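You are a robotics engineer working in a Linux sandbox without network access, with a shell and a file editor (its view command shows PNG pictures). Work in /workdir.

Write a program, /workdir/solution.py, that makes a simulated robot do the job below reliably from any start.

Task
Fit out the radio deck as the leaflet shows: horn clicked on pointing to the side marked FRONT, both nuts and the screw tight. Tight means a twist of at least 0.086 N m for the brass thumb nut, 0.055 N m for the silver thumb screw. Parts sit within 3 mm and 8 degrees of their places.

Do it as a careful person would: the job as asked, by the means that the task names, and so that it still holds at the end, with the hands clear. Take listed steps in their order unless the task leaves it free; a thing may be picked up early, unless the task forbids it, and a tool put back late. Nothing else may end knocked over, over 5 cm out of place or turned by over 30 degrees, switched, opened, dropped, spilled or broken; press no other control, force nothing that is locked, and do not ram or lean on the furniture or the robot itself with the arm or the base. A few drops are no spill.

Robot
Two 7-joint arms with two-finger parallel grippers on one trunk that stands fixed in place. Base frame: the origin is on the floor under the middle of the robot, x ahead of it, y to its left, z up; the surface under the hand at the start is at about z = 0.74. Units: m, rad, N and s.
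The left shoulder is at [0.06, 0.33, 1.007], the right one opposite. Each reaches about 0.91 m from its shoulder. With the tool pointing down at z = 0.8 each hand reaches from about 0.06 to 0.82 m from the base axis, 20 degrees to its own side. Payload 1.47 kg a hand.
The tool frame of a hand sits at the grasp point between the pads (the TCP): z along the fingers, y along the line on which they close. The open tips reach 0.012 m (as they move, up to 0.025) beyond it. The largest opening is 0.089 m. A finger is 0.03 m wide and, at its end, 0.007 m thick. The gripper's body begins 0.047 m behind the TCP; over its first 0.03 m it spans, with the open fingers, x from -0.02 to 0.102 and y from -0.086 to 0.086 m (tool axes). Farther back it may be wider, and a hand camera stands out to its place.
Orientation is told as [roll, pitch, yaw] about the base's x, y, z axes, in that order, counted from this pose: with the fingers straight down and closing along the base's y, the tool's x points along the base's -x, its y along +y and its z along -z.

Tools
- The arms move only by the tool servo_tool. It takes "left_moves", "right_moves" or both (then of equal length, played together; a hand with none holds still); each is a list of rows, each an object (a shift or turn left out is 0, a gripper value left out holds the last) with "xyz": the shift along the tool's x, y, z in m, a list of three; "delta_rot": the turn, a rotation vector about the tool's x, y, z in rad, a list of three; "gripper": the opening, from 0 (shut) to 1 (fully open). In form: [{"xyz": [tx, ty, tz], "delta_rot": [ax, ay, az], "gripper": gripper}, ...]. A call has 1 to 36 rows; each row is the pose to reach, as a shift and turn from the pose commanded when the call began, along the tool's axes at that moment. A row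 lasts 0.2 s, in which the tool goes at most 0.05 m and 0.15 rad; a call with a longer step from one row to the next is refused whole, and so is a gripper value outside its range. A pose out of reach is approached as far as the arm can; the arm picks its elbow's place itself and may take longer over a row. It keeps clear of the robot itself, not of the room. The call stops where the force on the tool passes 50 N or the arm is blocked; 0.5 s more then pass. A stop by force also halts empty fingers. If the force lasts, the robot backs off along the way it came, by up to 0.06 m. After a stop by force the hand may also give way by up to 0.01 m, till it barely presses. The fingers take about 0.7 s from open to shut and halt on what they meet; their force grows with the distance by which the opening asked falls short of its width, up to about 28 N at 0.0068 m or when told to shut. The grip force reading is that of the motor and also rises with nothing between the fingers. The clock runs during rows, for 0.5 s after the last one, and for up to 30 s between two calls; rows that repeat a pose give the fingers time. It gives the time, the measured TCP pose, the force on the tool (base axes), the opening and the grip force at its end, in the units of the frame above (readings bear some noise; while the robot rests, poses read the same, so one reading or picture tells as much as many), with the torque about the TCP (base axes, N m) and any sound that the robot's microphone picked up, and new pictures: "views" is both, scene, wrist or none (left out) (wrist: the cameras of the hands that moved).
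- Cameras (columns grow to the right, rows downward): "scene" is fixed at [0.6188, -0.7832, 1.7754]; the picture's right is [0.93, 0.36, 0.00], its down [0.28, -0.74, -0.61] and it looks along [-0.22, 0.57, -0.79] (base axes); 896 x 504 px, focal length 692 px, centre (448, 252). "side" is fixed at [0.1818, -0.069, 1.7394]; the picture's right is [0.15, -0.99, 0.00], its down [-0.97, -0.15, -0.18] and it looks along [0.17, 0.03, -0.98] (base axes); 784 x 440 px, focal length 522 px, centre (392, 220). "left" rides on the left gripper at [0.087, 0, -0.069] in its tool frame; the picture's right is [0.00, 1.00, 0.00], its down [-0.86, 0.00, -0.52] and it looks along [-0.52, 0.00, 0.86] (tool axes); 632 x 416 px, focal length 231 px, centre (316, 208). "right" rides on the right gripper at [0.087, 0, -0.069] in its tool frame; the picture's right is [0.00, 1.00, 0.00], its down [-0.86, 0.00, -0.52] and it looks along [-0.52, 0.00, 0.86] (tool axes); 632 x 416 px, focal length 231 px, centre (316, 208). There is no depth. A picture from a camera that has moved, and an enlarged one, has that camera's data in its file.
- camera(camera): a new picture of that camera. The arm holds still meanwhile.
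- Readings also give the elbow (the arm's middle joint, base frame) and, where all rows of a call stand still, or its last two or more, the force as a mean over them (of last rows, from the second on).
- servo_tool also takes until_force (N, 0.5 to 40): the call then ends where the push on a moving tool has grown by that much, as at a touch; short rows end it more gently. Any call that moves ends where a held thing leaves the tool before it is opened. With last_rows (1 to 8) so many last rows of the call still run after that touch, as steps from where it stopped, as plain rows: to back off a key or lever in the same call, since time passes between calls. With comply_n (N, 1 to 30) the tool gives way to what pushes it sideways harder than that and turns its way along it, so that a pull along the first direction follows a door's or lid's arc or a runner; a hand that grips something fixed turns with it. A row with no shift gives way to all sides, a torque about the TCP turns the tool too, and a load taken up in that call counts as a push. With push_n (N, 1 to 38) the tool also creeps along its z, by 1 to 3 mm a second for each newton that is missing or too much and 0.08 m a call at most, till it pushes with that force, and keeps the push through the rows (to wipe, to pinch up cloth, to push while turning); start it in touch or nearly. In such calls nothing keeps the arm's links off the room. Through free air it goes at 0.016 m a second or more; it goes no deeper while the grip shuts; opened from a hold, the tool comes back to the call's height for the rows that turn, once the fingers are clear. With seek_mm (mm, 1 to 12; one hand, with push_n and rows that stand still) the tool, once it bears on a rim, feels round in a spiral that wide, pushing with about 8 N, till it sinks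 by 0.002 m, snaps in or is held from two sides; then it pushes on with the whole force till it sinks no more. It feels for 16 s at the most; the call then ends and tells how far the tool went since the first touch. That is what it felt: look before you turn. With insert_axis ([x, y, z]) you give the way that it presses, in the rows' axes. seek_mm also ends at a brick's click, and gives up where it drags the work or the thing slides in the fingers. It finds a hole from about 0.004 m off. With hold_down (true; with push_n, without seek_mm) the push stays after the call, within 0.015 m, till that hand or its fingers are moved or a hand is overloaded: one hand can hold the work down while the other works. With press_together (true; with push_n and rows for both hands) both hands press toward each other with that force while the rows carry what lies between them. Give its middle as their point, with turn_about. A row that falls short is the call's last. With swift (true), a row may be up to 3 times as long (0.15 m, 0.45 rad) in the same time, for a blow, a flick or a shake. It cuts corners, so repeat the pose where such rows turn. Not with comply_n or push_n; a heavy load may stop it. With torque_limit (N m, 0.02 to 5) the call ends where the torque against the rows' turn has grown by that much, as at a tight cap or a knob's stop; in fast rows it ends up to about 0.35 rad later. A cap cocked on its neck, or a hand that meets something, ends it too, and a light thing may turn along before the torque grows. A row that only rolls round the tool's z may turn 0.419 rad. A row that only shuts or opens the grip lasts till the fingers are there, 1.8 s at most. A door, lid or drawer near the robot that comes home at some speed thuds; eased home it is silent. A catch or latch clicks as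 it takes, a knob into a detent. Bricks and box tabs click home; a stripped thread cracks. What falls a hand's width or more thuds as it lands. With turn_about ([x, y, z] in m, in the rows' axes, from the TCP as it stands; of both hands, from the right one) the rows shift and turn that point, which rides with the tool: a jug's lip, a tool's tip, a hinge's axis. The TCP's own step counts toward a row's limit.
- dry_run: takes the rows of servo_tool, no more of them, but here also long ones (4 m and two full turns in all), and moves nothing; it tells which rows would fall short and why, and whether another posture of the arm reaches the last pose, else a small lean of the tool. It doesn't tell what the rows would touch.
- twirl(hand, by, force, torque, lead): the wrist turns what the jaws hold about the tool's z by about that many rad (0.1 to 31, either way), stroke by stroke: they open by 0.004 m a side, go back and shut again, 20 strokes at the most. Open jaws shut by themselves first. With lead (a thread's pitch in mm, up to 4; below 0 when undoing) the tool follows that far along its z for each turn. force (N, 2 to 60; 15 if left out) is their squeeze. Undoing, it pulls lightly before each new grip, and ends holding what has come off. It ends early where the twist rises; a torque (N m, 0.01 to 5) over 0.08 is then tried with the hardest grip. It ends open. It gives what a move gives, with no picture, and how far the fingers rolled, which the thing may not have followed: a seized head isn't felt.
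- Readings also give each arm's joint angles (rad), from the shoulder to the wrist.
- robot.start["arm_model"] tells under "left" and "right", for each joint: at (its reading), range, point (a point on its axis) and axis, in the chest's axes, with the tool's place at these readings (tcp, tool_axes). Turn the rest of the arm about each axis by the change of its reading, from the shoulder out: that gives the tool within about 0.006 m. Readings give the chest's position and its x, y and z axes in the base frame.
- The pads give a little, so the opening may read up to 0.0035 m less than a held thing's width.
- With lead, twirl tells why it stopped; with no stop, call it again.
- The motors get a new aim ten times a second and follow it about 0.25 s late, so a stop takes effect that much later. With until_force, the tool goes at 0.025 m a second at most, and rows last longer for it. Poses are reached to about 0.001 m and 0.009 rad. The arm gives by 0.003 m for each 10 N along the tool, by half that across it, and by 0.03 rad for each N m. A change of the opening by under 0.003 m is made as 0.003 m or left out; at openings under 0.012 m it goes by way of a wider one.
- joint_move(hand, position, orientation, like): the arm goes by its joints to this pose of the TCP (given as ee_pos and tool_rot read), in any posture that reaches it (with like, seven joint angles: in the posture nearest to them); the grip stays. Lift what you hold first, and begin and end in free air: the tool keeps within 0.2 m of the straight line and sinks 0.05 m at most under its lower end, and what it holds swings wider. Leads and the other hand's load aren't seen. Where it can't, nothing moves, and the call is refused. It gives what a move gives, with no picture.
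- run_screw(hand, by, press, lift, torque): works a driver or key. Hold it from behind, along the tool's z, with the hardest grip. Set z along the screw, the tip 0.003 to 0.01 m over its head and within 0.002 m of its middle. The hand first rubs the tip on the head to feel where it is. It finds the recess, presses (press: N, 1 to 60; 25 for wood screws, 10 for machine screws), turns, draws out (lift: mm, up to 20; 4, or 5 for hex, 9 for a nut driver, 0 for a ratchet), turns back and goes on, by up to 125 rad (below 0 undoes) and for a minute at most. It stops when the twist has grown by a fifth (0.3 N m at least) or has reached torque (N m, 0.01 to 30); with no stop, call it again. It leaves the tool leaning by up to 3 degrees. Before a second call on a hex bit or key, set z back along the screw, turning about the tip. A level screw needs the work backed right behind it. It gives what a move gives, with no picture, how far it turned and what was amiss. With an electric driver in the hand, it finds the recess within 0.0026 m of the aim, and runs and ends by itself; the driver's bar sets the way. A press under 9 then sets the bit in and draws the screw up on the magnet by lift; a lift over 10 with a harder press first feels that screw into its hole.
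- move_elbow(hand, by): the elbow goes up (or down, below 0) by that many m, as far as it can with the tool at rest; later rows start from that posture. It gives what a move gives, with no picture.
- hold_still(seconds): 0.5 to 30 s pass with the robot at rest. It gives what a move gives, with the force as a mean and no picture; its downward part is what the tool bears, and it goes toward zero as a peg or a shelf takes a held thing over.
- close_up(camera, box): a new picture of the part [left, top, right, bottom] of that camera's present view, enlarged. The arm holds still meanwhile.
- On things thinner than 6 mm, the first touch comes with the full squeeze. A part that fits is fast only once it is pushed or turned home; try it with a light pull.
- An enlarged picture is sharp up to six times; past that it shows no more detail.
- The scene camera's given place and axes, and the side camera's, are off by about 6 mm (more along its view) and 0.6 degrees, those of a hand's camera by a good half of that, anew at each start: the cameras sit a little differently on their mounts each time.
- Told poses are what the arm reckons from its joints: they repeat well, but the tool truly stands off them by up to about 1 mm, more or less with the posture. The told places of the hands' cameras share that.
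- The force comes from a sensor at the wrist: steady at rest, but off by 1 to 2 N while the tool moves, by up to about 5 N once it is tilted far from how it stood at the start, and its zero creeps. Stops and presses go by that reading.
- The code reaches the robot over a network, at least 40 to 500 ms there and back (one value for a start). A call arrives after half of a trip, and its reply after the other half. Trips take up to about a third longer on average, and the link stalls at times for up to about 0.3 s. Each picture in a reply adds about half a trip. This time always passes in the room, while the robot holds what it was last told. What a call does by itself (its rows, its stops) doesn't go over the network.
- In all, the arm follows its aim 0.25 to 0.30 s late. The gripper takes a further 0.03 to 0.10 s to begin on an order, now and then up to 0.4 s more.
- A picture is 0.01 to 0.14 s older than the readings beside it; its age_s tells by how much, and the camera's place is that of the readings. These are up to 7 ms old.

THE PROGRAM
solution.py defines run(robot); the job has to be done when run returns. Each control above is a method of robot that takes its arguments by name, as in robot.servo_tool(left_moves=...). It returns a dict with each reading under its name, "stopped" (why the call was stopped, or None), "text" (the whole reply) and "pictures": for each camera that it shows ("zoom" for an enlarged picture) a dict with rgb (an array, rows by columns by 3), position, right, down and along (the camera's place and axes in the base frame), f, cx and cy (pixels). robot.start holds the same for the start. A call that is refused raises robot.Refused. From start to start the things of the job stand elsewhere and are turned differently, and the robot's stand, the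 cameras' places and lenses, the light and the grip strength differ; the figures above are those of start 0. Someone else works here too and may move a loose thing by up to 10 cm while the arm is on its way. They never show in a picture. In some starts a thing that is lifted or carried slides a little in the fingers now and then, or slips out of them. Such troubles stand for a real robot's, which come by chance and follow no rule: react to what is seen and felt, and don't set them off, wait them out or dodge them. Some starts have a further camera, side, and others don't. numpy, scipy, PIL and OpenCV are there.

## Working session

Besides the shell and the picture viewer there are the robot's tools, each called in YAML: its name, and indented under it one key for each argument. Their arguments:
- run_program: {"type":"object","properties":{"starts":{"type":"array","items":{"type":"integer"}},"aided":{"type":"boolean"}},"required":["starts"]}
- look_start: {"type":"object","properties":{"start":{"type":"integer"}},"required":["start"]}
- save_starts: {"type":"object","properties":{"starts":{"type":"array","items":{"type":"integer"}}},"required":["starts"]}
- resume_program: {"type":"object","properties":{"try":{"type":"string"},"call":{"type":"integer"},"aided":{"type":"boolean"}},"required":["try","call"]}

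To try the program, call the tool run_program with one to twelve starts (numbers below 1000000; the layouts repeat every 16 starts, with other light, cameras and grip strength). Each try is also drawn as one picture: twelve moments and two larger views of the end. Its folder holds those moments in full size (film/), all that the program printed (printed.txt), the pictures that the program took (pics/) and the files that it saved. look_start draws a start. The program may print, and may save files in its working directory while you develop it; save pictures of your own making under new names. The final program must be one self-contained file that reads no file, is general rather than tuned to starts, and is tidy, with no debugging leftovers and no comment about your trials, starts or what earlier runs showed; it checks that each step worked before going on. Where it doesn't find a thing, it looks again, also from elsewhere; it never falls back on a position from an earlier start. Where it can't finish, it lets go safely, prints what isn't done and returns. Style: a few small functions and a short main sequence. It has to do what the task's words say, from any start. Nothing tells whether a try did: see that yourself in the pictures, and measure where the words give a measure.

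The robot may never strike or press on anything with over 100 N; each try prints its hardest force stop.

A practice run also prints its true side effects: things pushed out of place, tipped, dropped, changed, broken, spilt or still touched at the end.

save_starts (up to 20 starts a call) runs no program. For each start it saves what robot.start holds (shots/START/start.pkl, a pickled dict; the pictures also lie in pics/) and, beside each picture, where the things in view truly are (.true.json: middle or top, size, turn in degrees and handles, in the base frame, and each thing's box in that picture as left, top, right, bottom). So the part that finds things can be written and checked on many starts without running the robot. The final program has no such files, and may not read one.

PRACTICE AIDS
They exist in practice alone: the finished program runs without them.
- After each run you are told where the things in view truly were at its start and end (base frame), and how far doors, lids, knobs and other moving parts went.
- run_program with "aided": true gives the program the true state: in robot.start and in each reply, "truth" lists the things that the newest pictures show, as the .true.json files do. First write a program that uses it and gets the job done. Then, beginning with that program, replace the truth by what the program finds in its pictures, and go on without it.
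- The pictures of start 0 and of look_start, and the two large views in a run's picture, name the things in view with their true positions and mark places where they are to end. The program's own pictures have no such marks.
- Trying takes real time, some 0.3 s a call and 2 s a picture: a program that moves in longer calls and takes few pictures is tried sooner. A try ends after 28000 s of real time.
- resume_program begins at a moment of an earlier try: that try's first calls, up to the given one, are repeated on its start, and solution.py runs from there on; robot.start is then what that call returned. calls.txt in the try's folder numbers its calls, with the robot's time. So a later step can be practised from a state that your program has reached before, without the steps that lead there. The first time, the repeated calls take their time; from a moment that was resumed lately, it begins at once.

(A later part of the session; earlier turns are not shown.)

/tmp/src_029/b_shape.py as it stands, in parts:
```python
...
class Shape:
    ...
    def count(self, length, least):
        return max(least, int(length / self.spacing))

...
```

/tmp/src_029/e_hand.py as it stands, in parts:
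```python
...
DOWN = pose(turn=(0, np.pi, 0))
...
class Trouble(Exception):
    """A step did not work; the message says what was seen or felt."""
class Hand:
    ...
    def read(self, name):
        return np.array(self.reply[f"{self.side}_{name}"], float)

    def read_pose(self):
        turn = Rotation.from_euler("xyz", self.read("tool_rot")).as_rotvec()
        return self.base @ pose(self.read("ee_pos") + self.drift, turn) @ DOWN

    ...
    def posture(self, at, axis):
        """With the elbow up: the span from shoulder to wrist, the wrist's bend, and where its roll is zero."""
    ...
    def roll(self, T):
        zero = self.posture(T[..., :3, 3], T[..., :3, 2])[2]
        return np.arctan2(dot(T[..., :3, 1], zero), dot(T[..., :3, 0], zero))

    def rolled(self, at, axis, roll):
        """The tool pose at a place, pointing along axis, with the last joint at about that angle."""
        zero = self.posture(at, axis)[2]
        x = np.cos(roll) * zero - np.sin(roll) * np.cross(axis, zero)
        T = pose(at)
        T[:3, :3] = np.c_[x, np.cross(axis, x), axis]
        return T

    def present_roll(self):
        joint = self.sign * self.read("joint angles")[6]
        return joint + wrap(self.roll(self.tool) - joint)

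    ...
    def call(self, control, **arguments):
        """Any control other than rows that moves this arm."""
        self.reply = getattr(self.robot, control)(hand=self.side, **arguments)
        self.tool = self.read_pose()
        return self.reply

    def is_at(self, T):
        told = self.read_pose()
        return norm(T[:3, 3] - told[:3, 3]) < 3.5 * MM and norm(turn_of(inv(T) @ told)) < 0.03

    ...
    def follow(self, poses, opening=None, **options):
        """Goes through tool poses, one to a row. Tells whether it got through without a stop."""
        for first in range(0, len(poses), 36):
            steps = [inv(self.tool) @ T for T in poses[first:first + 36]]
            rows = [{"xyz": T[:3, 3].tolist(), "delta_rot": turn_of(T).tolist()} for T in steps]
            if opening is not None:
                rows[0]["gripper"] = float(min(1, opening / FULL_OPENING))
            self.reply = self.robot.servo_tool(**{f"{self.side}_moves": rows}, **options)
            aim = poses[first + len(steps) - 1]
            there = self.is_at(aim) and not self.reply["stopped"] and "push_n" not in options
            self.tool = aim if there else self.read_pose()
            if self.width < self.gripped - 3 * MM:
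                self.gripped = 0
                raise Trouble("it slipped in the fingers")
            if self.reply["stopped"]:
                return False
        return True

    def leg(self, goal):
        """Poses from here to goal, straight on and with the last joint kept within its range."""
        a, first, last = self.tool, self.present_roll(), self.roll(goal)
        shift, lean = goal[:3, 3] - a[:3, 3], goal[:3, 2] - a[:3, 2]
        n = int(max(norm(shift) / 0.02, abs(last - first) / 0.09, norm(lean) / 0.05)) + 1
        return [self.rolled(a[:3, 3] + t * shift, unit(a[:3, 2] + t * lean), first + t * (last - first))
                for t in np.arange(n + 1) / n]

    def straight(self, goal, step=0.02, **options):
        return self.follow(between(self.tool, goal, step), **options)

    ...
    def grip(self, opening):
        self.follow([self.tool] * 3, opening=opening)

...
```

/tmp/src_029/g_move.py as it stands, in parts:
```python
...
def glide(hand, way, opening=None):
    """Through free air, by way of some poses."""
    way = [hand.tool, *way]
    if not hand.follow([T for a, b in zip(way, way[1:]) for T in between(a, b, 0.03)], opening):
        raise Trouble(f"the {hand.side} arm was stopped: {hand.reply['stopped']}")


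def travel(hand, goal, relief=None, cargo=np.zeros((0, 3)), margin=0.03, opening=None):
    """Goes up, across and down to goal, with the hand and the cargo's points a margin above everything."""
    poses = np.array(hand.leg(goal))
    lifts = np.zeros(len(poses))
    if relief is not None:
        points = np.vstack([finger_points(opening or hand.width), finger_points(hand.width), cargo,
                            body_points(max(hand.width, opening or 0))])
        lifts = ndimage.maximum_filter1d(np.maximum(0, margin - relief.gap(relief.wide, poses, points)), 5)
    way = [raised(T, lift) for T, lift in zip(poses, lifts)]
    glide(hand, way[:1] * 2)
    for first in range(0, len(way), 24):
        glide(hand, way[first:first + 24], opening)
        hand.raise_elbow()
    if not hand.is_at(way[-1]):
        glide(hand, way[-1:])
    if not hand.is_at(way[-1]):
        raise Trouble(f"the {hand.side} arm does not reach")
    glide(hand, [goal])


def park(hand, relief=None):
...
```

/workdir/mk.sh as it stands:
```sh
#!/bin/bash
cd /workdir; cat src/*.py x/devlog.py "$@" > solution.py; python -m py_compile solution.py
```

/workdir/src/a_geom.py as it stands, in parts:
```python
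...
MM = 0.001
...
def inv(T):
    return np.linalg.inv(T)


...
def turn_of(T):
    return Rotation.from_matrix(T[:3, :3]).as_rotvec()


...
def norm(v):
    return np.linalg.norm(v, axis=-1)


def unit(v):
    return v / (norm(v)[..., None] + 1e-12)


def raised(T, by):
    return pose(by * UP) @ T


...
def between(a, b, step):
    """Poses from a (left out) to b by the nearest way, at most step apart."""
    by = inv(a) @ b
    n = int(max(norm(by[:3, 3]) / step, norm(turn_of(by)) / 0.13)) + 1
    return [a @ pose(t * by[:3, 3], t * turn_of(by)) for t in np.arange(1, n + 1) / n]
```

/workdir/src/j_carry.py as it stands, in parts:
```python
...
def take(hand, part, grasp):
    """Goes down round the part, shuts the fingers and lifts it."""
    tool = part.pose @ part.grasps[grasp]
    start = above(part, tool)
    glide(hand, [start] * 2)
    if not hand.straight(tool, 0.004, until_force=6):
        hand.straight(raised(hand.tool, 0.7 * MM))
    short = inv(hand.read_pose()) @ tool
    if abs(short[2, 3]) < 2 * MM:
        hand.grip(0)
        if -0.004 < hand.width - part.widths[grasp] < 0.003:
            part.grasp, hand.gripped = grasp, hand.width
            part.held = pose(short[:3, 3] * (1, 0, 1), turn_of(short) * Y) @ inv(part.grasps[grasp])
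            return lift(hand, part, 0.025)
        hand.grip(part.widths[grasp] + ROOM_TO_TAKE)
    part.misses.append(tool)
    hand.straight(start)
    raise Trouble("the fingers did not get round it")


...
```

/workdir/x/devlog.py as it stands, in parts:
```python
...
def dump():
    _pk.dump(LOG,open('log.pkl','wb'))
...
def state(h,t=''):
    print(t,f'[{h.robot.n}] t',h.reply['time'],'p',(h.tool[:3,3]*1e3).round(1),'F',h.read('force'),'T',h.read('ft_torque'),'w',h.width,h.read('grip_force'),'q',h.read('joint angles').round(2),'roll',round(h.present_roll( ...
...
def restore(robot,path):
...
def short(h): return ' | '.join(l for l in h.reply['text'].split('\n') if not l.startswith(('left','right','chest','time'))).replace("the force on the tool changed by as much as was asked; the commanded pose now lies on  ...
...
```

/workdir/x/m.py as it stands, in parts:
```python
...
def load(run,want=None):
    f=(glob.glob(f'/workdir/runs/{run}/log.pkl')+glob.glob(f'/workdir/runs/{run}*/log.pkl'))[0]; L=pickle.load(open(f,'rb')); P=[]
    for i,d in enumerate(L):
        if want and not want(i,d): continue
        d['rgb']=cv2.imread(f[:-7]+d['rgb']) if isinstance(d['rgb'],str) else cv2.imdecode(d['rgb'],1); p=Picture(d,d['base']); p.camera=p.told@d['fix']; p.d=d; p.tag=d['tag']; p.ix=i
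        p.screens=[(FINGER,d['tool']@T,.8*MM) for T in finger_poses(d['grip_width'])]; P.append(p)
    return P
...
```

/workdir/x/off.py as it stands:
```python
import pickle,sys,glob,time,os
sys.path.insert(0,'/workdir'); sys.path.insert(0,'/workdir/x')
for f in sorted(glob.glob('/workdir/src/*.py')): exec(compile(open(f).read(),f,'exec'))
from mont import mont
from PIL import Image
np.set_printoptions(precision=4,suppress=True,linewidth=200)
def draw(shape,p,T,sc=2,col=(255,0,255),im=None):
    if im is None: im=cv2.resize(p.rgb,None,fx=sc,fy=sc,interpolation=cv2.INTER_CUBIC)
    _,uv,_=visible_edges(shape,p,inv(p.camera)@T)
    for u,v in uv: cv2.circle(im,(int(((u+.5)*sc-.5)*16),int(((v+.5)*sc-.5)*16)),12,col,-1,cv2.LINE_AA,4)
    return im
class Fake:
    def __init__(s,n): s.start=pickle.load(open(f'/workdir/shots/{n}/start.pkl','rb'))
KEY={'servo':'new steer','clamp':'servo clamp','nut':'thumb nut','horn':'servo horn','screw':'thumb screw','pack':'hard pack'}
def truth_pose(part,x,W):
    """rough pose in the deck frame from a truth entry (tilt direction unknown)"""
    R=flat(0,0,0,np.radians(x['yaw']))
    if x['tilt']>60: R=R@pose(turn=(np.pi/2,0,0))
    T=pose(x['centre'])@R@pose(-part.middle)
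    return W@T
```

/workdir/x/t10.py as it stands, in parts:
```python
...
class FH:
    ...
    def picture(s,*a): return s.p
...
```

```bash
cd /workdir; cat src/h_see.py src/i_find.py; cat x/devlog.py x/full.py x/r1.py
```

```text
# ---------------------------------------------------------------- finding the deck

def board_in(picture, level):
    """The pose of the green board in a picture, up to a half turn; None unless it is all there."""
    red, green, blue = cv2.GaussianBlur(picture.smooth, (0, 0), 1).transpose(2, 0, 1)
    mask = ((green > 1.12 * red + 3) & (green > blue + 2)).astype(np.uint8)
    mask = cv2.morphologyEx(mask, cv2.MORPH_OPEN, np.ones((3, 3)))
    for outline in cv2.findContours(cv2.dilate(mask, np.ones((9, 9))), cv2.RETR_EXTERNAL, cv2.CHAIN_APPROX_NONE)[0]:
        within = cv2.drawContours(np.zeros_like(mask), [outline], 0, 1, -1) & mask
        points = picture.at_height(np.argwhere(within)[:, ::-1].astype(float), level)
        centre, size, turn = cv2.minAreaRect(points[:, :2].astype(np.float32))
        if abs(max(size) - 0.595) < 0.035 and abs(min(size) - 0.215) < 0.025:
            return flat(*centre, level, np.radians(turn + 90 * (size[0] < size[1])))
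    return None


def find_deck(job):
    """Looks down from high above until the board is in view, and anchors both hands to the deck on it."""
    hand = job.hands[0]
    bring_out(job, hand)
    for x, y in ((0.5, 0.02), (0.62, 0.1), (0.42, -0.08), (0.5, 0.25), (0.55, -0.15)):
        travel(hand, overlook(hand, np.array([x, y, 0.75]), 0.44, X, 0.45), opening=FULL_OPENING)
        fit_fingers(hand)
        board = board_in(hand.picture(), 0.74 - TABLE)
        if board is not None:
            picture = hand.picture(board[:3, 3], 0.12)
            deck, found = max((fit_pose(DECK, picture, board @ flat(0, 0, 0, yaw), (0.01, 0.01, 0.002, 0.002, 0.002, 0.03),
                                        (15, 6)) for yaw in (0, np.pi)), key=lambda fit: fit[1].mean())
            if found.mean() > 0.5:
                for each in job.hands:
                    each.anchor(flat(*deck[:3, 3], yaw_of(deck)))
                return
    raise Trouble("the deck is nowhere to be seen")


def fit_fingers(hand):
    """Finds how the camera truly sits from where it sees the fingers. Returns the picture."""
    picture = hand.picture(hand.tool[:3, 3], 0.04)
    picture.screens, fingers = [], finger_poses(hand.width)
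    x, found = fit_edges([(FINGER, picture)] * 2,
                         lambda x: [inv(hand.mount @ hand.fix @ pose(x[:3], x[3:])) @ T for T in fingers],
                         [0.004] * 3 + [0.006] * 3, (9, 4, 2))
    if found.mean() > 0.6:
        hand.fix = hand.fix @ pose(x[:3], x[3:])
    return picture


def calibrate(job, hand):
    """Sees the servo's well from four sides, and fits the camera's seat and the deck's pose together."""
    relief, well = job.relief(), np.array([-0.048, 0, 0.04])
    bring_out(job, hand, relief)
    out = (well - hand.shoulder) * (1, 1, 0)
    at = well + 0.07 * UP - unit(out) * max(0, norm(out) - 0.66)
    pictures, close = [], []
    for roll in (-2.2, -0.75, 0.75, 2.2):
        travel(hand, hand.rolled(at, -UP, roll * hand.sign), relief, opening=0.06)
        if abs(roll) < 1:
            close.append(fit_fingers(hand))
        pictures.append(hand.picture(well, 0.05))
    views = [(DECK, picture) for picture in pictures] + [(FINGER, picture) for picture in close for _ in range(2)]
    fingers = finger_poses(hand.width) * len(close)

    def seen_at(x):
        fix, deck, slack = hand.fix @ pose(x[:3], x[3:6]), pose(x[6:9], x[9:12]), pose(x[12:15], x[15:])
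        return [inv(p.told @ fix) @ deck for p in pictures] + [inv(hand.mount @ fix) @ slack @ T for T in fingers]
    spread = [0.002] * 3 + [0.006] * 3 + [0.006, 0.006, 0.003, 0.002, 0.002, 0.02] + [0.0006] * 3 + [0.002] * 3
    x, found = fit_edges(views, seen_at, spread, (8, 4, 2))
    if found.mean() < 0.6:
        raise Trouble(f"the {hand.side} camera does not make out the deck")
    hand.fix, slack = hand.fix @ pose(x[:3], x[3:6]), pose(x[12:15], x[15:])
    hand.mount, hand.tool = inv(slack) @ hand.mount, hand.tool @ slack
    hand.anchor(pose(x[6:9], x[9:12]))


# ---------------------------------------------------------------- finding the parts

LOOKOUTS = [(0, (-0.165, -0.04), 0.36, Y), (1, (0.165, -0.04), 0.36, Y), (0, (-0.04, -0.07), 0.3, Y + X),
            (1, (0.04, -0.07), 0.3, Y - X), (0, (-0.24, -0.1), 0.27, Y - X), (1, (0.25, -0.1), 0.27, Y + X)]
FAIR_SHARE, GOOD_SHARE = 0.63, 0.8


def tint(rgb, colour):
    """How much (0 to 1) pixels are of a colour."""
    r, g, b = np.moveaxis(np.log(rgb + 10.0), -1, 0)
    ruddy, golden = r - g, g - b
    margin = {"grey": 0.2 - np.maximum(abs(ruddy), 0.8 * abs(golden)), "red": ruddy - 0.7, "blue": -0.3 - golden,
              "yellow": 0.7 * np.minimum(golden - np.maximum(0.5, 0.33 + 1.3 * ruddy), 0.4 + 2 * ruddy)}[colour]
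    return np.clip(0.5 + 6 * margin, 0, 1)


def likeness(shape, picture, T):
    """How well (0 to 1) the worst of a shape's colours shows where it should. Glare counts as half."""
    shares, eye = [], apply(inv(T), picture.camera[:3, 3])
    for colour, marks in shape.marks.items():
        points = apply(T, marks[shape.depth(eye, marks) == 0])
        uv = picture.project(points[~picture.screened(points)])
        if picture.inside(uv).sum() > 2:
            rgb = sample(picture.smooth, uv[None, picture.inside(uv)])
            shares.append(np.maximum(tint(rgb, colour), 0.5 * (rgb[..., :2].min(-1) > 230)).mean())
    return min(shares, default=0)


def stands_out(image, size):
    """What is left of an image when all patches wider than size are taken away."""
    return cv2.morphologyEx(image.astype(np.float32), cv2.MORPH_TOPHAT, np.ones((size, size)))


def paint(part, rgb):
    """How much each cell (1 mm) of a plan of the table has of the look that sets this part apart."""
    light = rgb.max(-1) / np.median(rgb.max(-1))
    if part.name == "servo":
        return stands_out(tint(rgb, "grey") * (light < 0.65), 58)
    if part.name == "screw":
        return stands_out(tint(rgb, "grey") * (light > 0.65), 21)
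    if part.round:
        return stands_out(np.log((rgb[..., 1] + 6) / (rgb[..., 2] + 6)), 19) * tint(rgb, "yellow")
    return tint(rgb, next(iter(part.shape.marks)))


def sightings(job, part, picture, on_deck, count=4):
    """The places where a picture shows a patch of the part's look and size, the likeliest first."""
    points = np.moveaxis(np.mgrid[-0.35:0.35:MM, -0.19:0.135:MM], 0, -1)
    points = np.dstack([points, np.full(points.shape[:2], part.middle[2])])
    uv, heed = picture.project(points), np.ones(picture.rgb.shape[:2], np.float32)
    for shape, T, _ in job.screen(picture, part).screens:
        outline = cv2.convexHull(picture.project(apply(T, shape.points)).astype(np.int32))
        cv2.fillConvexPoly(heed, outline, 0.3 * (on_deck and shape is DECK and part.name != "servo"))
    look = paint(part, sample(picture.smooth, uv)) * sample(cv2.erode(heed, np.ones((3, 3))), uv) * picture.inside(uv)
    score = cv2.GaussianBlur(look, (0, 0), 0.5 * part.radius / MM, borderType=cv2.BORDER_CONSTANT)
    peaks = (score == ndimage.maximum_filter(score, int(1.5 * part.radius / MM))) & (score > 0.06)
    return [np.average(points, (0, 1), look * (norm(points - peak) < 1.3 * part.radius) + 1e-9)
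            for peak in points[peaks][np.argsort(-score[peaks])[:count]]]


def settled(part, T, picture, relief):
    """A fitted pose put right by the knowledge that the part lies on something."""
    T = part.twins(T)[0]
    up = max((sign * rest[2, :3] for rest in part.rests for sign in (1, -1)), key=lambda up: up @ T[2, :3])
    if angle(up, T[2, :3]) < (0.14 if part.round else 0.05):
        T = turned(T, swing(T[:3, :3] @ up, UP), apply(T, part.middle))
    gap, ray = relief.gap(relief.low, T, part.shape.points), apply(T, part.middle) - picture.camera[:3, 3]
    return pose(-gap * ray / ray[2]) @ T if -15 * MM < gap < 4 * MM else T


def slid(part, picture, T, reach):
    """A pose shifted across the view, by up to reach, onto the picture's edges, and how well it lies there."""
    _, uv, normals = visible_edges(part.shape, picture, inv(picture.camera) @ T)
    if len(uv) < 30:
        return 0, T
    middle = apply(T, part.middle)
    shift, score = best_slide(picture, uv, normals, reach * picture.f / norm(middle - picture.camera[:3, 3]))
    T = pose(picture.at_height(picture.project(middle) + shift, middle[2]) - middle) @ T
    return score * (1 + likeness(part.shape, picture, T)), T


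def tipped(part, picture, T):
    """Tips, turns and lifts a guess step by step while it lies better on the picture's edges."""
    reach = 0.001 + 0.1 * part.radius
    score, T = slid(part, picture, T, reach)
    for _ in range(6):
        middle = apply(T, part.middle)
        ray = unit(middle - picture.camera[:3, 3])
        steps = [turned(T, sign * turn, middle) for sign in (1, -1) for turn in (0.13 * X, 0.13 * Y, 0.05 * UP)]
        steps += [pose(sign * 0.006 * ray) @ T for sign in (1, -1) if not part.round]
        better, step = max((slid(part, picture, step, reach) for step in steps), key=lambda pair: pair[0])
        if better < 1.01 * score:
            break
        score, T = better, step
    return T


def grounds(part, relief, place):
    """The planes that the part may lie on near a place: the level ones, and ramps up whatever step is there."""
    ticks = np.linspace(-0.9, 0.9, 21) * part.radius
    offsets = grid(ticks, ticks, [0])
    around = relief.exact[relief.cells(place + offsets)]
    around = np.minimum(around, np.median(around) + 0.01)
    levels = [pose(z * UP) for z in np.unique(np.round(np.percentile(around, [0, 50, 100]), 3))]
    tip = unit(np.cross((around - around.mean()) @ offsets, UP))
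    return levels, [pose((around.min() + around.max()) / 2 * UP, steep * tip) for steep in (0.15, 0.3) if len(levels) > 1]


def guesses(part, picture, place, planes, rests, reach):
    """The part laid down near a place in every way, each slid onto the picture's edges; the best few."""
    tried, best = [], []
    for plane, rest in product(planes, rests):
        for yaw in [0] if part.round and abs(rest[2, 2]) > 0.7 else np.radians(np.arange(0, 360, 8)):
            T = plane @ flat(0, 0, 0, yaw) @ rest
            middle = apply(T, part.middle)
            tried.append(slid(part, picture, pose(picture.at_height(picture.project(place), middle[2]) - middle) @ T, reach))
    for _, T in sorted(tried, key=lambda pair: -pair[0]):
        if len(best) < 5 and all(part.offset(T, other)[1] > 0.3 or abs(T - other)[2, 3] > 5 * MM for other in best):
            best.append(T)
    return best


def trials(part, picture, relief, place, reach):
    """Batches of guesses, from the likely to the unlikely."""
    if part.pose is not None:
        yield [slid(part, picture, part.pose, reach)[1]]
    levels, ramps = grounds(part, relief, place)
    usual = 2 if part.name == "screw" else 1
    for planes, rests in ((levels, part.rests[:usual]), (ramps, part.rests[:usual]), (levels, part.rests[usual:])):
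        yield guesses(part, picture, place, planes, rests, reach)


def judge(part, picture, relief, guess, slack):
    """Fits a guess. Gives what speaks for the outcome, the share of its edges that were found, and its pose."""
    T, found = fit_pose(part.shape, picture, guess, (0.005, 0.005, 0.004 * slack, 0.1 * slack, 0.1 * slack, 0.15), (3,))
    like, gap = likeness(part.shape, picture, T), relief.gap(relief.low, T, part.shape.points)
    expected = part.pose is not None and np.less(part.offset(T, part.pose), (0.005, 0.3)).all()
    odd = int(T[2, 2] < 0.7 and part.name != "screw") + int(relief.exact[relief.cells(T[:3, 3])] > 0.01)
    plausible = 1 - 0.06 * slack - 0.15 * odd - min(0.25, 30 * max(0, abs(gap) - 2 * MM))
    if found.mean() * (1 if expected else plausible) < FAIR_SHARE or len(found) < 40 or like < (0.05 if expected else 0.25):
        return 0, 0, None
    return (found.sum() - 0.7 * (~found).sum()) * (1 + like) * plausible, found.mean(), T


def recognise(job, part, hand, place):
    """Takes a close-up of a place and sets the part's pose from it, or to None where the part is not there."""
    relief, reach = job.relief(without=part), 0.004 + 0.4 * part.radius
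    picture = job.screen(hand.picture(place, part.radius + reach), part)
    best = 0, 0, None
    for batch in trials(part, picture, relief, place, reach):
        fits = [judge(part, picture, relief, T, 0.1) for T in batch]
        fits += [judge(part, picture, relief, tipped(part, picture, T), 1) for T in batch[:3]]
        best = max([best] + fits, key=lambda fit: fit[0])
        if best[1] > GOOD_SHARE:
            break
    if best[2] is not None and not part.round:
        flips = [best[2] @ pose(part.middle, np.pi * axis) @ pose(-part.middle) for axis in (X, Y, UP)]
        best = max([best] + [judge(part, picture, relief, T, 1) for T in flips], key=lambda fit: fit[0])
    part.pose = None if best[2] is None else settled(part, best[2], picture, relief)


def search(job, parts, near):
    """Looks for the parts from one lookout after another until all are found, from fresh and near ones first."""
    def effort(k):
        return job.looks.count(k) + 8 * norm(near[:2] - LOOKOUTS[k][1]) + (k > 1)
    for k in sorted(range(len(LOOKOUTS)), key=effort):
        if any(part.pose is None for part in parts):
            side, spot, height, ahead = LOOKOUTS[k]
            hand, spot, relief = job.hands[side], np.array([*spot, 0]), job.relief()
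            job.looks.append(k)
            bring_out(job, hand, relief)
            travel(hand, overlook(hand, spot, height, ahead), relief, margin=0.05, opening=FULL_OPENING)
            picture = hand.picture(spot, 0.52 * height)
            for part in sorted(parts, key=lambda part: -part.radius):
                for place in sightings(job, part, picture, job.looks.count(k) > 1) if part.pose is None else []:
                    recognise(job, part, hand, place)
                    if part.pose is not None:
                        break

import os as _os, pickle as _pk, sys as _sys, time as _time
np.set_printoptions(precision=4,suppress=True,linewidth=200)
LOG=[]
_pi=Picture.__init__
def _pinit(self,data,frame=np.eye(4)): _pi(self,data,frame); self.data=data
Picture.__init__=_pinit
_hp=Hand.picture
def _hpic(self,point=None,radius=None,tag=None):
    p=_hp(self,point,radius)
    d=dict(p.data); _os.makedirs('lp',exist_ok=True); d['rgb']=f'lp/{len(LOG)}.png'; cv2.imwrite(d['rgb'],p.rgb)
    d.update(tag=tag or _sys._getframe(1).f_code.co_name,hand=self.side,grip_width=self.width,joints=self.read('joint angles'),fix=self.fix.copy(),mount=self.mount.copy(),base=self.base.copy(),tool=self.tool.copy(),truth=getattr(self.robot,'truth',None),call=self.robot.n,fits=[],
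             parts=[(q.name,q.pose,q.seated) for q in JOB[0].parts] if JOB else None)
    p.ix=len(LOG); LOG.append(d); return p
Hand.picture=_hpic
JOB=[]
_ji=Job.__init__
def _jinit(self,robot):
    _ji(self,robot if isinstance(robot,Spy) else Spy(robot)); JOB.append(self)
Job.__init__=_jinit
def shape_name(shape):
    for q in JOB[0].parts:
        if q.shape is shape: return q.name
    return 'deck' if shape is DECK else 'finger' if shape is FINGER else '?'
_fe=fit_edges
def fit_edges(views,seen_at,spread,slides,**kw):
    x,share=_fe(views,seen_at,spread,slides,**kw)
    for (shape,p),T in zip(views,seen_at(x)):
        if hasattr(p,'ix'): LOG[p.ix]['fits'].append((shape_name(shape),T,share.mean()))
    return x,share
class Spy:
    def __init__(s,r): s._r=r; s.start=r.start; s.Refused=r.Refused; s.truth=r.start.get('truth'); s.n=0; s.t=0
    def __getattr__(s,k):
        f=getattr(s._r,k)
        def g(**kw):
            r=f(**kw); s.n+=1; s.t=r.get('time',s.t)
            if 'truth' in r: s.truth=r['truth']
            if 'heard' in r.get('text',''): print(f'   [{s.n}]',[l for l in r['text'].split('\n') if 'heard' in l])
            if (r.get('stopped') and 'as much as was asked' not in r['stopped'] and 'it sank' not in r['stopped'] and 'torque grew' not in r['stopped'] and k!='twirl'): print(f'   [{s.n} t{s.t}] {k} stopped={r.get("stopped")}')
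            return r
        return g
def dump():
    _pk.dump(LOG,open('log.pkl','wb'))
def snap(name):
    j=JOB[0]
    _pk.dump(dict(n=j.hands[0].robot.n,hands=[{k:v for k,v in h.__dict__.items() if k not in('robot','reply')} for h in j.hands],parts=[(q.pose,q.seated,dict(held=q.held,grasp=q.grasp,seat=q.seat)) for q in j.parts]),open(f'snap_{name}.pkl','wb'))
    print('SNAP',name,'call',j.hands[0].robot.n)
def state(h,t=''):
    print(t,f'[{h.robot.n}] t',h.reply['time'],'p',(h.tool[:3,3]*1e3).round(1),'F',h.read('force'),'T',h.read('ft_torque'),'w',h.width,h.read('grip_force'),'q',h.read('joint angles').round(2),'roll',round(h.present_roll(),2),h.reply['stopped'] or '')
def truths(h,key):
    th=h.robot.truth; th=th if isinstance(th,list) else th['things']
    return [t for t in th if key in t['name']]
KEY={'servo':'new steer','clamp':'servo clamp','nut':'thumb nut','horn':'servo horn','screw':'thumb screw','pack':'hard pack'}
def restore(robot,path):
    s=_pk.load(open('/workdir/runs/'+path,'rb')); job=Job.__new__(Job); spy=Spy(robot); spy.n=s['n']; job.hands=[]; job.parts=make_parts(); JOB.append(job)
    for d in s['hands']:
        h=Hand.__new__(Hand); h.drift=np.zeros(3); h.gripped=0; h.__dict__.update(d); h.robot=spy; h.reply=robot.start; job.hands.append(h)
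    for q,v in zip(job.parts,s['parts']):
        q.pose,q.seated=v[:2]
        if len(v)>2: q.__dict__.update(v[2])
    job.looks=[0,1]; job.hand=min(job.hands,key=lambda h:h.parked)
    return job
def show(T): return f"{(T[:3,3]*1e3).round(2)} r{np.degrees(turn_of(T)).round(1)}"
def tell(h,part,t=''):
    th=truths(h,KEY[part.name.split()[-1]]); o=f'{t} [{h.robot.n}] {part.name} est '+(show(part.pose) if part.pose is not None else 'None')
    if th and part.pose is not None:
        x=min(th,key=lambda x:norm(apply(h.base,x['centre'])-part.place)); o+=f" | true-est {((apply(h.base,x['centre'])-part.place)*1e3).round(1)} yaw {wrap(np.radians(x['yaw'])+yaw_of(h.base))*57.3:.0f} tilt {x['tilt']}"
    print(o+f' #{len(LOG)-1}')


def short(h): return ' | '.join(l for l in h.reply['text'].split('\n') if not l.startswith(('left','right','chest','time'))).replace("the force on the tool changed by as much as was asked; the commanded pose now lies on the row's line, as far along as the tool got",'touch').replace('; the commanded pose is now the measured one','')
def brief(h,t=''):
    q=[q for q in JOB[0].parts if q.held is not None]; T=h.read_pose()
    print(t,f'[{h.robot.n}] t',h.reply['time'],('part' if q else 'tool'),((T@q[0].held if q else T)[:3,3]*1e3).round(1),'F',h.read('force'),'T',h.read('ft_torque'),'w',h.width,short(h)[:200])
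_fo=Hand.follow
def _follow(self,poses,opening=None,**o):
    r=_fo(self,poses,opening,**o)
    if o and VERBOSE and ('torque_limit' not in o or not r or abs(self.read('ft_torque')[2])>.07): brief(self,'    '+','.join(k for k in o if k!='insert_axis'))
    return r
Hand.follow=_follow
_ca=Hand.call
def _call(self,control,**a):
    r=_ca(self,control,**a)
    if control!='move_elbow' and VERBOSE: brief(self,'    '+control)
    return r
Hand.call=_call
VERBOSE=1

_ms=measure
def measure(job,hand,part,level):
    r=_ms(job,hand,part,level); old=part.pose; part.pose=r; tell(hand,part,'measure'); part.pose=old; return r
_tk=take
def take(hand,part,grasp):
    tell(hand,part,f'take {hand.side} lean{np.degrees(angle((part.pose@part.grasps[grasp])[:3,2],-UP)):.0f} spot{PAD_SPOTS[grasp%len(PAD_SPOTS)]*1e3}'); _tk(hand,part,grasp)
_run=run; _fit=fit
def fit(job,part,*a):
    snap('to_'+part.name.split()[0]); _fit(job,part,*a)
_sr=search
def search(job,parts,near):
    _sr(job,parts,near)
    for q in parts: tell(job.hand,q,'found')
def run(robot):
    import io,traceback
    t0=_time.time(); out=_sys.stdout; _sys.stdout=open('full.txt','w',buffering=1)
    try: _run(robot)
    except Exception: traceback.print_exc(file=_sys.stdout)
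    finally:
        _sys.stdout.close(); _sys.stdout=out; dump()
        L=open('full.txt').read().split('\n'); names=tuple(q.name+':' for q in JOB[0].parts)+('Stopped','Traceback')
        print('; '.join(l[:90] for l in L if l.startswith(names))[:700],'| done',sum(q.done for q in JOB[0].parts),'real %.0f'%(_time.time()-t0))
def run(robot):
    job=Job(robot); find_deck(job); L=_pk.load(open('/workdir/runs/030_start19/log.pkl','rb')); M=_pk.load(open('/workdir/runs/030_start14/log.pkl','rb'))
    screw=job.parts[5]; relief=job.relief()
    cases=[(0,L[113]['tool'],L[113]),(1,L[105]['tool'],L[105]),(0,M[121]['tool'],M[121])]
    fo=Hand.follow
    def follow(self,poses,opening=None,**o):
        r=fo(self,poses,opening,**o); t=short(self)
        if t.strip(): print('  follow',len(poses),self.read('joint angles').round(2),t[:400])
        return r
    Hand.follow=follow
    for side,tool,d in cases:
        hand=job.hands[side]; bring_out(job,hand,relief)
        travel(hand,raised(tool,0.005),relief,opening=0.012); state(hand,'pick')
        n,T,s=d['fits'][-1]; held=d['mount']@d['fix']@T
        seats=[raised(T,0.011)@inv(held) for T in screw.twins(screw.seat)]
        goal=min(seats,key=hand.strain); print('goal',show(inv(hand.base)@goal),(inv(hand.base)@goal)[:3,2].round(2),'strain',hand.strain(goal),hand.posture(goal[:3,3],goal[:3,2])[:2],'roll',hand.roll(goal))
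        try: travel(hand,goal,relief,margin=0.03); state(hand,'seat')
        except (Trouble,robot.Refused) as e:
            print('TROUBLE',e); state(hand,'stuck'); print(hand.posture(hand.tool[:3,3],hand.tool[:3,2])[:2],hand.read('elbow'))
            T=inv(hand.tool)@raised(goal,.03)
            print(robot.dry_run(**{hand.side+'_moves':[{'xyz':T[:3,3].tolist(),'delta_rot':turn_of(T).tolist()}]})['text'][:600])
            hand.straight(raised(hand.tool,.08))
            G=inv(hand.base)@raised(goal,.09)
            try:
                hand.call('joint_move',position=G[:3,3].tolist(),orientation=Rotation.from_matrix((G@inv(DOWN))[:3,:3]).as_euler('xyz').tolist()); state(hand,'jm')
                hand.straight(goal); state(hand,'down'); print(hand.is_at(goal))
            except robot.Refused as e: print('REFUSED',e)
        hand.straight(raised(hand.tool,.06))
```

```bash
cd /workdir; cp -r src /tmp/src_030; cat x/t11.py; cat x/t8.py; grep -n -A14 "SNAP to_screw" runs/030_start13/full.txt | cut -c1-230; grep -n -B6 "did not get round" runs/030_start1[39]/full.txt | cut -c1-260
```

```text
"""t11.py glob partname tags : logged fits against truth"""
exec(open('/workdir/x/off.py').read())
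PARTS={p.name:p for p in make_parts()}
for f in sorted(glob.glob(f'/workdir/runs/{sys.argv[1]}/log.pkl')):
    L=pickle.load(open(f,'rb')); out=[]
    for i,d in enumerate(L):
        if d['tag'] in sys.argv[3].split(',') and d['fits'] and d['fits'][-1][0].endswith(sys.argv[2]):
            n,T,s=max(d['fits'],key=lambda x:x[2]); part=PARTS[n]; T=d['tool']@d['mount']@d['fix']@T
            th=d['truth']; th=th if isinstance(th,list) else th['things']; th=[t for t in th if KEY[n.split()[-1]] in t['name']]
            if not th: continue
            c=apply(T,part.middle); t=min(th,key=lambda t:norm(apply(d['base'],t['centre'])-c)); e=(apply(d['base'],t['centre'])-c)*1e3
            out.append(f"#{i} s{s:.2f} tilt{np.degrees(angle(T[:3,2],UP)):.0f}/{t['tilt']} y{np.degrees(wrap(np.radians(t['yaw'])+yaw_of(d['base'])-yaw_of(T))):.0f} dz{e[2]:.1f}")
    print(f.split('/')[-2],' | '.join(out[:int(sys.argv[4])]))
exec(open('/workdir/x/off.py').read())
def restore(path):
    s=pickle.load(open('/workdir/runs/'+path,'rb')); job=Job.__new__(Job); job.hands=[]; job.parts=make_parts()
    for d in s['hands']:
        h=Hand.__new__(Hand); h.__dict__.update(d); job.hands.append(h)
    for q,v in zip(job.parts,s['parts']):
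        q.pose,q.seated=v[:2]; q.__dict__.update(v[2])
    return job
def show(T): return f"{(T[:3,3]*1e3).round(2)} r{np.degrees(turn_of(T)).round(1)}"
def desc(g):
    n=len(PAD_SPOTS); return f"pinch{g//(2*len(LEANS)*n)} flip{g//(len(LEANS)*n)%2} lean{np.degrees(LEANS[g//n%len(LEANS)]):.0f} spot{PAD_SPOTS[g%n]*1e3}"
if __name__=='__main__' and sys.argv[0].endswith('t8.py'):
  for s in (2,9,11,1,4):
    job=restore(f'029_start{s}/snap_to_horn.pkl'); print('---',s)
    for p in job.parts[:5]: print(p.name,show(p.pose))
    part=job.parts[4]; relief=job.relief(without=part); print('seat',show(part.seat))
    here=np.array([grasp_costs(job.hands,relief,part,T,ROOM_TO_TAKE) for T in part.twins(part.pose)])
    ahead=np.array([grasp_costs(job.hands,relief,part,T,ROOM_TO_LEAVE,True) for T in part.twins(part.seat)])
    print(here.min(),ahead.min(),np.isfinite(here).sum(),np.isfinite(ahead).sum(), relief.gap(relief.low,part.pose,part.shape.points))
    for h in range(2):
        for g in np.flatnonzero(np.isfinite(ahead[0,h]))[:6]:
            T=part.seat@part.grasps[g]; w=part.widths[g]
            print(h,desc(g),'%.2f'%here[0,h,g],'%.2f'%ahead[0,h,g], 'tips',relief.gap(relief.near,T,np.vstack([finger_points(w),finger_points(w+ROOM_TO_LEAVE)]))*1e3)
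66:SNAP to_screw call 524
67-take left lean0 spot[0. 5.] [533] screw est [ 70.23 -78.28   6.24] r[ 37.5 104.4 104.4] | true-est [ 0.3 -0.8 -0.3] yaw -40 tilt 90 #107
68-    until_force [535] t 841.9 tool [ 76.2 -71.   24.6] F [-0.5 -1.2  0.1] T [ 0.2  -0.09  0.02] w 0.0288 
69-    until_force [537] t 845.0 part [ 69.3 -78.3  31.7] F [-0.1 -1.4  0.1] T [ 0.23 -0.03  0.  ] w 0.0189 
70-    until_force [545] t 859.4 part [  5.2 -66.5   8. ] F [-0.7 -1.7  0.6] T [ 0.3  -0.12  0.  ] w 0.0189 stopped in row 8 (left hand): touch
71-take right lean45 spot[-9.   3.2] [555] screw est [  4.38 -65.12   6.24] r[ 87.6 -24.2 -24.2] | true-est [-0.9 -0.4 -0.5] yaw 150 tilt 90 #110
72-    until_force [557] t 885.9 tool [ -8.7 -85.6  28.9] F [-2.6  0.8  2.3] T [-0.08 -0.07 -0.02] w 0.0221 
73-    until_force [559] t 889.2 part [  4.9 -64.7  29.5] F [ 0.  -0.1 -0.8] T [-0.02 -0.1   0.02] w 0.0125 
74-screw: row 1 steps farther than a row can; nothing moved
75-    until_force [564] t 900.5 part [-33.8 -26.8  70.8] F [ 0.   0.1 -0.8] T [ 0.   -0.06 -0.01] w 0.0125 
76-    until_force [570] t 914.6 part [  5.6 -66.4   7.3] F [ 0.   0.  -0.8] T [-0.03 -0.11  0.01] w 0.0125 stopped in row 9 (right hand): touch
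77-take right lean45 spot[-9.   3.2] [576] screw est [  5.   -66.91   6.24] r[ 87.6 -24.3 -24.3] | true-est [-1.5 -0.6 -0.5] yaw -30 tilt 90 #113
78-    until_force [578] t 929.3 tool [ -6.8 -87.5  28.2] F [-0.6  0.2  0.2] T [ 0.   -0.07  0.03] w 0.0221 
79-    until_force [580] t 932.6 part [  5.5 -67.   30.7] F [ 0.  -0.1 -1. ] T [-0.04 -0.11  0.02] w 0.012 
80-screw: row 1 steps farther than a row can; nothing moved
runs/030_start13/full.txt-85-    until_force [601] t 974.6 part [  4.9 -67.1  30.5] F [ 0.1 -0.2 -0.8] T [-0.02 -0.08  0.02] w 0.012 
runs/030_start13/full.txt-86-screw: row 1 steps farther than a row can; nothing moved
runs/030_start13/full.txt-87-    until_force [606] t 984.7 part [-32.5 -29.2  64.6] F [ 0.2  0.  -0.8] T [ 0.01 -0.04  0.01] w 0.012 
runs/030_start13/full.txt-88-    until_force [612] t 999.2 part [  4.6 -66.8   7.1] F [ 0.2  0.1 -0.6] T [-0.05 -0.11  0.  ] w 0.012 stopped in row 8 (right hand): touch
runs/030_start13/full.txt-89-take right lean45 spot[-9.   3.2] [618] screw est [  5.34 -66.23   6.24] r[ 87.7 -23.7 -23.7] | true-est [-0.9 -0.3 -0.5] yaw -29 tilt 90 #119
runs/030_start13/full.txt-90-    until_force [620] t 1014.4 tool [ -6.8 -88.3  28.6] F [ 0.3 -0.1 -0.5] T [-0.04 -0.1   0.02] w 0.0221 stopped in row 7 (right hand): touch
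runs/030_start13/full.txt:91:screw: the fingers did not get round it
--
runs/030_start19/full.txt-76-    until_force [555] t 903.7 part [  3.8 -67.2  31.3] F [-0.6 -0.1 -1. ] T [-0.04 -0.15  0.01] w 0.0121 
runs/030_start19/full.txt-77-screw: row 1 steps farther than a row can; nothing moved
runs/030_start19/full.txt-78-    until_force [560] t 913.8 part [-35.6 -26.3  69.3] F [-0.5  0.1 -0.7] T [ 0.02 -0.09 -0.04] w 0.0121 
runs/030_start19/full.txt-79-    until_force [566] t 927.7 part [  5.2 -66.5   6.4] F [-0.8  0.2 -0.2] T [-0.02 -0.12  0.03] w 0.0121 stopped in row 9 (right hand): touch
runs/030_start19/full.txt-80-take right lean45 spot[-9.   3.2] [572] screw est [  4.66 -67.1    6.24] r[ 87.8 -23.3 -23.3] | true-est [-1.   1.  -0.6] yaw 150 tilt 90 #107
runs/030_start19/full.txt-81-    until_force [574] t 942.7 tool [ -7.3 -88.9  28.2] F [-0.4  0.  -0.7] T [-0.04 -0.12  0.02] w 0.022 stopped in row 7 (right hand): touch
runs/030_start19/full.txt:82:screw: the fingers did not get round it
runs/030_start19/full.txt-83-take right lean45 spot[-9.   3.2] [582] screw est [  4.72 -66.77   6.24] r[ 87.7 -23.5 -23.5] | true-est [-1.   0.6 -0.6] yaw 150 tilt 90 #108
runs/030_start19/full.txt-84-    until_force [584] t 961.3 tool [ -8.1 -88.7  28. ] F [-0.3 -0.3 -0.2] T [-0.04 -0.15  0.03] w 0.022 stopped in row 7 (right hand): touch
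runs/030_start19/full.txt:85:screw: the fingers did not get round it
```

```bash
cd /workdir; sed -n 570,590p runs/030_start19/calls.txt | cut -c1-220; sed -n 616,626p runs/030_start13/calls.txt | cut -c1-200; ls runs/030_start19
```

```text
570 936.6 s servo_tool
571 937.5 s servo_tool
572 937.9 s close_up
573 940.4 s servo_tool
574 942.7 s servo_tool
575 943.5 s servo_tool
576 944.5 s servo_tool
577 945.7 s servo_tool
578 946.7 s servo_tool
579 951.2 s servo_tool
580 955.2 s servo_tool
581 956.0 s servo_tool
582 956.5 s close_up
583 959.0 s servo_tool
584 961.3 s servo_tool
585 962.1 s servo_tool
586 963.1 s servo_tool
587 964.3 s servo_tool
588 965.3 s servo_tool
589 970.1 s servo_tool
590 977.5 s servo_tool
616 1008.3 s servo_tool
617 1009.1 s servo_tool
618 1009.6 s close_up
619 1012.1 s servo_tool
620 1014.4 s servo_tool
621 1015.2 s servo_tool
622 1016.2 s servo_tool
623 1017.4 s servo_tool
624 1018.4 s servo_tool
625 1020.6 s servo_tool
626 1024.6 s servo_tool
calls.txt
film
film.png
full.txt
log.pkl
lp
pics
printed.txt
snap_to_clamp.pkl
snap_to_first.pkl
snap_to_horn.pkl
snap_to_screw.pkl
snap_to_second.pkl
snap_to_servo.pkl
solution.py
```

```bash
cd /workdir; sed -n 576,582p runs/030_start13/calls.txt; cat > x/r2.py <<'E'
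def run(robot):
    job=restore(robot,'030_start19/snap_to_screw.pkl'); hand=job.hands[1]; hand.tool=hand.read_pose(); hand.gripped=0
    state(hand,'at'); print(short(hand))
    hand.straight(raised(hand.tool,0.7*MM)); state(hand,'raised'); print(short(hand))
    hand.grip(0); state(hand,'shut'); print(short(hand))
    hand.picture(hand.tool[:3,3]+0.02*hand.tool[:3,2],0.025)
    hand.grip(0); state(hand,'shut'); print(short(hand))
    dump()
E
./mk.sh x/r2.py
```

```text
576 924.8 s close_up
577 927.3 s servo_tool
578 929.3 s servo_tool
579 930.8 s servo_tool
580 932.6 s servo_tool
581 932.6 s close_up
582 934.2 s servo_tool
```

resume_program:
  try: "030_start19"
  call: 574
  aided: true

```text
start 19: the program ran to its end; ended at 946 s after 4 calls; force stops 0; side effects: sd screw is still touched; picture: runs/032_start19/film.png
truly, at the start (base frame, m): new steering servo middle [0.506, -0.039, 0.772], turned -99.0 degrees; blue servo clamp middle [0.455, 0.166, 0.76], turned -90.0 degrees; yellow hard pack middle [0.271, -0.171, 0.759], turned -179.0 degrees; brass thumb nut middle [0.367, 0.195, 0.754], turned 96.0 degrees; brass thumb nut middle [0.365, 0.165, 0.754], turned -90.0 degrees; red servo horn middle [0.461, 0.085, 0.754], turned -90.0 degrees; silver thumb screw middle [0.352, -0.172, 0.756], turned 151.0 degrees; radio deck middle [0.41, -0.05, 0.778], turned -90.0 degrees; radio deck leaflet middle [0.635, -0.049, 0.873], turned -89.0 degrees; green parts board middle [0.41, -0.05, 0.749], turned -90.0 degrees; yellow tool chest middle [0.405, 0.365, 0.764], turned -90.0 degrees; white cool box lid middle [0.485, 0.38, 0.757], turned -90.0 degrees; beige tent roll middle [0.312, 0.37, 0.761], turned -90.0 degrees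; red fire extinguisher middle [0.41, 0.435, 0.774], turned -90.0 degrees; green jerry can middle [0.325, 0.448, 0.774], turned -90.0 degrees; blue cool box middle [0.485, 0.48, 0.765], turned -90.0 degrees
truly, at the end (base frame, m): new steering servo middle [0.41, -0.001, 0.788], turned -90.0 degrees; blue servo clamp middle [0.411, -0.002, 0.797], turned -90.0 degrees; yellow hard pack middle [0.27, -0.171, 0.759], turned -180.0 degrees; brass thumb nut middle [0.41, -0.036, 0.804], turned 4.0 degrees; brass thumb nut middle [0.41, 0.034, 0.804], turned -98.0 degrees; red servo horn middle [0.399, 0.009, 0.81], turned -89.0 degrees; silver thumb screw middle [0.334, -0.049, 0.756], turned 60.0 degrees; radio deck middle [0.41, -0.049, 0.778], turned -90.0 degrees; green parts board middle [0.411, -0.05, 0.749], turned -90.0 degrees; red jerry can middle [0.325, 0.5, 0.774], turned -90.0 degrees; green jerry can middle [0.325, 0.448, 0.774], turned -90.0 degrees; white gas bottle middle [0.41, 0.498, 0.772], turned -90.0 degrees; red fire extinguisher middle [0.41, 0.435, 0.774], turned -90.0 degrees; beige tent roll middle [0.312, 0.37, 0.761], turned -90.0 degrees; radio deck leaflet middle [0.635, -0.049, 0.873], turned -89.0 degrees; yellow tool chest middle [0.405, 0.365, 0.764], turned -90.0 degrees
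at [521] t 942.4 p [ -7.1 -88.1  27.8] F [-1.9  0.7  1. ] T [-0.06 -0.09 -0.02] w 0.022 0.0 q [ 2.16  0.45 -0.98  2.49 -0.72  0.65 -0.79] roll 0.54 

raised [522] t 943.3 p [ -7.1 -88.1  28.5] F [-0.4 -0.2 -0.6] T [-0.06 -0.15  0.01] w 0.022 0.0 q [ 2.16  0.45 -0.98  2.49 -0.72  0.65 -0.79] roll 0.54 

shut [523] t 944.7 p [ -7.1 -88.1  28.5] F [-0.5 -0.1 -0.9] T [-0.03 -0.14  0.02] w 0.0121 28.0 q [ 2.16  0.45 -0.98  2.49 -0.72  0.65 -0.79] roll 0.54 

shut [525] t 946.0 p [ -6.5 -87.1  28.7] F [-0.5  0.1 -0.7] T [-0.06 -0.12 -0.01] w 0.0121 27.9 q [ 2.16  0.45 -0.98  2.49 -0.72  0.65 -0.79] roll 0.54
```

```bash
cd /workdir; python - <<'E'
import re
def sub(path, old, new):
    s=open(path).read(); assert s.count(old)==1,(path,old[:60],s.count(old)); open(path,'w').write(s.replace(old,new))

# --- follow: bridge from wherever the last chunk ended
sub('src/e_hand.py','''        for first in range(0, len(poses), 36):
            steps = [inv(self.tool) @ T for T in poses[first:first + 36]]
            rows = [{"xyz": T[:3, 3].tolist(), "delta_rot": turn_of(T).tolist()} for T in steps]
''','''        while poses:
            poses = between(self.tool, poses[0], 0.04)[:-1] + poses
            steps = [inv(self.tool) @ T for T in poses[:36]]
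            rows = [{"xyz": T[:3, 3].tolist(), "delta_rot": turn_of(T).tolist()} for T in steps]
''')
sub('src/e_hand.py','''            aim = poses[first + len(steps) - 1]
''','''            aim, poses = poses[len(steps) - 1], poses[36:]
''')
sub('src/e_hand.py','''        """Poses from here to goal, straight on and with the last joint kept within its range."""
        a, first, last = self.tool, self.present_roll(), self.roll(goal)
        shift, lean = goal[:3, 3] - a[:3, 3], goal[:3, 2] - a[:3, 2]
        n = int(max(norm(shift) / 0.02, abs(last - first) / 0.09, norm(lean) / 0.05)) + 1
        return [self.rolled(a[:3, 3] + t * shift, unit(a[:3, 2] + t * lean), first + t * (last - first))
                for t in np.arange(n + 1) / n]
''','''        """Poses from here straight to goal, with the last joint kept within its range and the wrist kept bent."""
        a, first, last = self.tool, self.present_roll(), self.roll(goal)
        shift, lean = goal[:3, 3] - a[:3, 3], goal[:3, 2] - a[:3, 2]
        t = np.linspace(0, 1, int(max(norm(shift) / 0.02, abs(last - first) / 0.09, norm(lean) / 0.05)) + 2)[:, None]
        places, inward = a[:3, 3] + t * shift, unit((self.shoulder - goal[:3, 3]) * (1, 1, 0))
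        for bow in (0, 0.2, 0.4, 0.6):
            axes = unit(a[:3, 2] + t * lean + 4 * t * (1 - t) * bow * inward)
            bends = self.posture(places, axes)[1]
            if bends.min() > min(0.6, bends[0], bends[-1]) - 0.05:
                break
        return [self.rolled(*each) for each in zip(places, axes, first + t[:, 0] * (last - first))]

    def jump(self, goal):
        """Goes to a pose by the joints, into the usual posture."""
        T = inv(self.base) @ goal @ inv(DOWN)
        self.call("joint_move", position=(T[:3, 3] - self.drift).tolist(),
                  orientation=Rotation.from_matrix(T[:3, :3]).as_euler("xyz").tolist(),
                  like=[0.5, 0.2, 0.1, 2.2, 0, 0.9, float(self.sign * self.roll(goal))])
''')
sub('src/g_move.py','''    if not hand.is_at(way[-1]):
        raise Trouble(f"the {hand.side} arm does not reach")
''','''    if not hand.is_at(way[-1]):
        glide(hand, [raised(hand.tool, 0.08)])
        hand.jump(raised(way[-1], 0.09))
        glide(hand, way[-1:], opening)
    if not hand.is_at(way[-1]):
        raise Trouble(f"the {hand.side} arm does not reach")
''')

# --- take
sub('src/j_carry.py','''    if not hand.straight(tool, 0.004, until_force=6):
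        hand.straight(raised(hand.tool, 0.7 * MM))
''','''    if not hand.straight(tool, 0.004, until_force=6) and norm(hand.tool[:3, 3] - tool[:3, 3]) < 3 * MM:
        hand.straight(raised(tool, max(0, hand.tool[2, 3] - tool[2, 3]) + 0.7 * MM))
''')
E
grep -n "def off" -A3 x/off.py | head; cat x/off.py; python - <<'E'
import glob,pickle,collections,numpy as np
S=collections.defaultdict(list)
for f in glob.glob('/workdir/runs/030_*/log.pkl'):
    for d in pickle.load(open(f,'rb')):
        if d['tag'] in('see_held','measure') and d['fits']:
            n,T,s=max(d['fits'],key=lambda x:x[2]); S[d['tag'],n.split()[-1]].append(s)
for k in sorted(S): print(k,len(S[k]),np.percentile(S[k],[0,5,25,50,75,100]).round(2))
E
```

```text
import pickle,sys,glob,time,os
sys.path.insert(0,'/workdir'); sys.path.insert(0,'/workdir/x')
for f in sorted(glob.glob('/workdir/src/*.py')): exec(compile(open(f).read(),f,'exec'))
from mont import mont
from PIL import Image
np.set_printoptions(precision=4,suppress=True,linewidth=200)
def draw(shape,p,T,sc=2,col=(255,0,255),im=None):
    if im is None: im=cv2.resize(p.rgb,None,fx=sc,fy=sc,interpolation=cv2.INTER_CUBIC)
    _,uv,_=visible_edges(shape,p,inv(p.camera)@T)
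    for u,v in uv: cv2.circle(im,(int(((u+.5)*sc-.5)*16),int(((v+.5)*sc-.5)*16)),12,col,-1,cv2.LINE_AA,4)
    return im
class Fake:
    def __init__(s,n): s.start=pickle.load(open(f'/workdir/shots/{n}/start.pkl','rb'))
KEY={'servo':'new steer','clamp':'servo clamp','nut':'thumb nut','horn':'servo horn','screw':'thumb screw','pack':'hard pack'}
def truth_pose(part,x,W):
    """rough pose in the deck frame from a truth entry (tilt direction unknown)"""
    R=flat(0,0,0,np.radians(x['yaw']))
    if x['tilt']>60: R=R@pose(turn=(np.pi/2,0,0))
    T=pose(x['centre'])@R@pose(-part.middle)
    return W@T
('measure', 'clamp') 11 [0.9  0.91 0.95 0.96 0.97 0.99]
('measure', 'horn') 23 [0.55 0.72 0.72 0.78 0.92 0.95]
('measure', 'nut') 44 [0.84 0.86 0.88 0.91 0.93 0.98]
('measure', 'pack') 9 [0.76 0.79 0.84 0.87 0.94 0.95]
('measure', 'screw') 23 [0.86 0.88 0.94 0.97 0.98 0.99]
('measure', 'servo') 22 [0.77 0.79 0.84 0.89 0.9  0.95]
('see_held', 'clamp') 81 [0.63 0.64 0.8  0.91 0.94 0.98]
('see_held', 'horn') 85 [0.57 0.77 0.88 0.9  0.93 0.97]
('see_held', 'nut') 138 [0.97 0.99 0.99 1.   1.   1.  ]
('see_held', 'pack') 73 [0.46 0.55 0.69 0.78 0.82 0.92]
('see_held', 'screw') 98 [0.69 0.73 0.85 0.92 0.97 1.  ]
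('see_held', 'servo') 73 [0.55 0.68 0.81 0.86 0.9  0.94]
```

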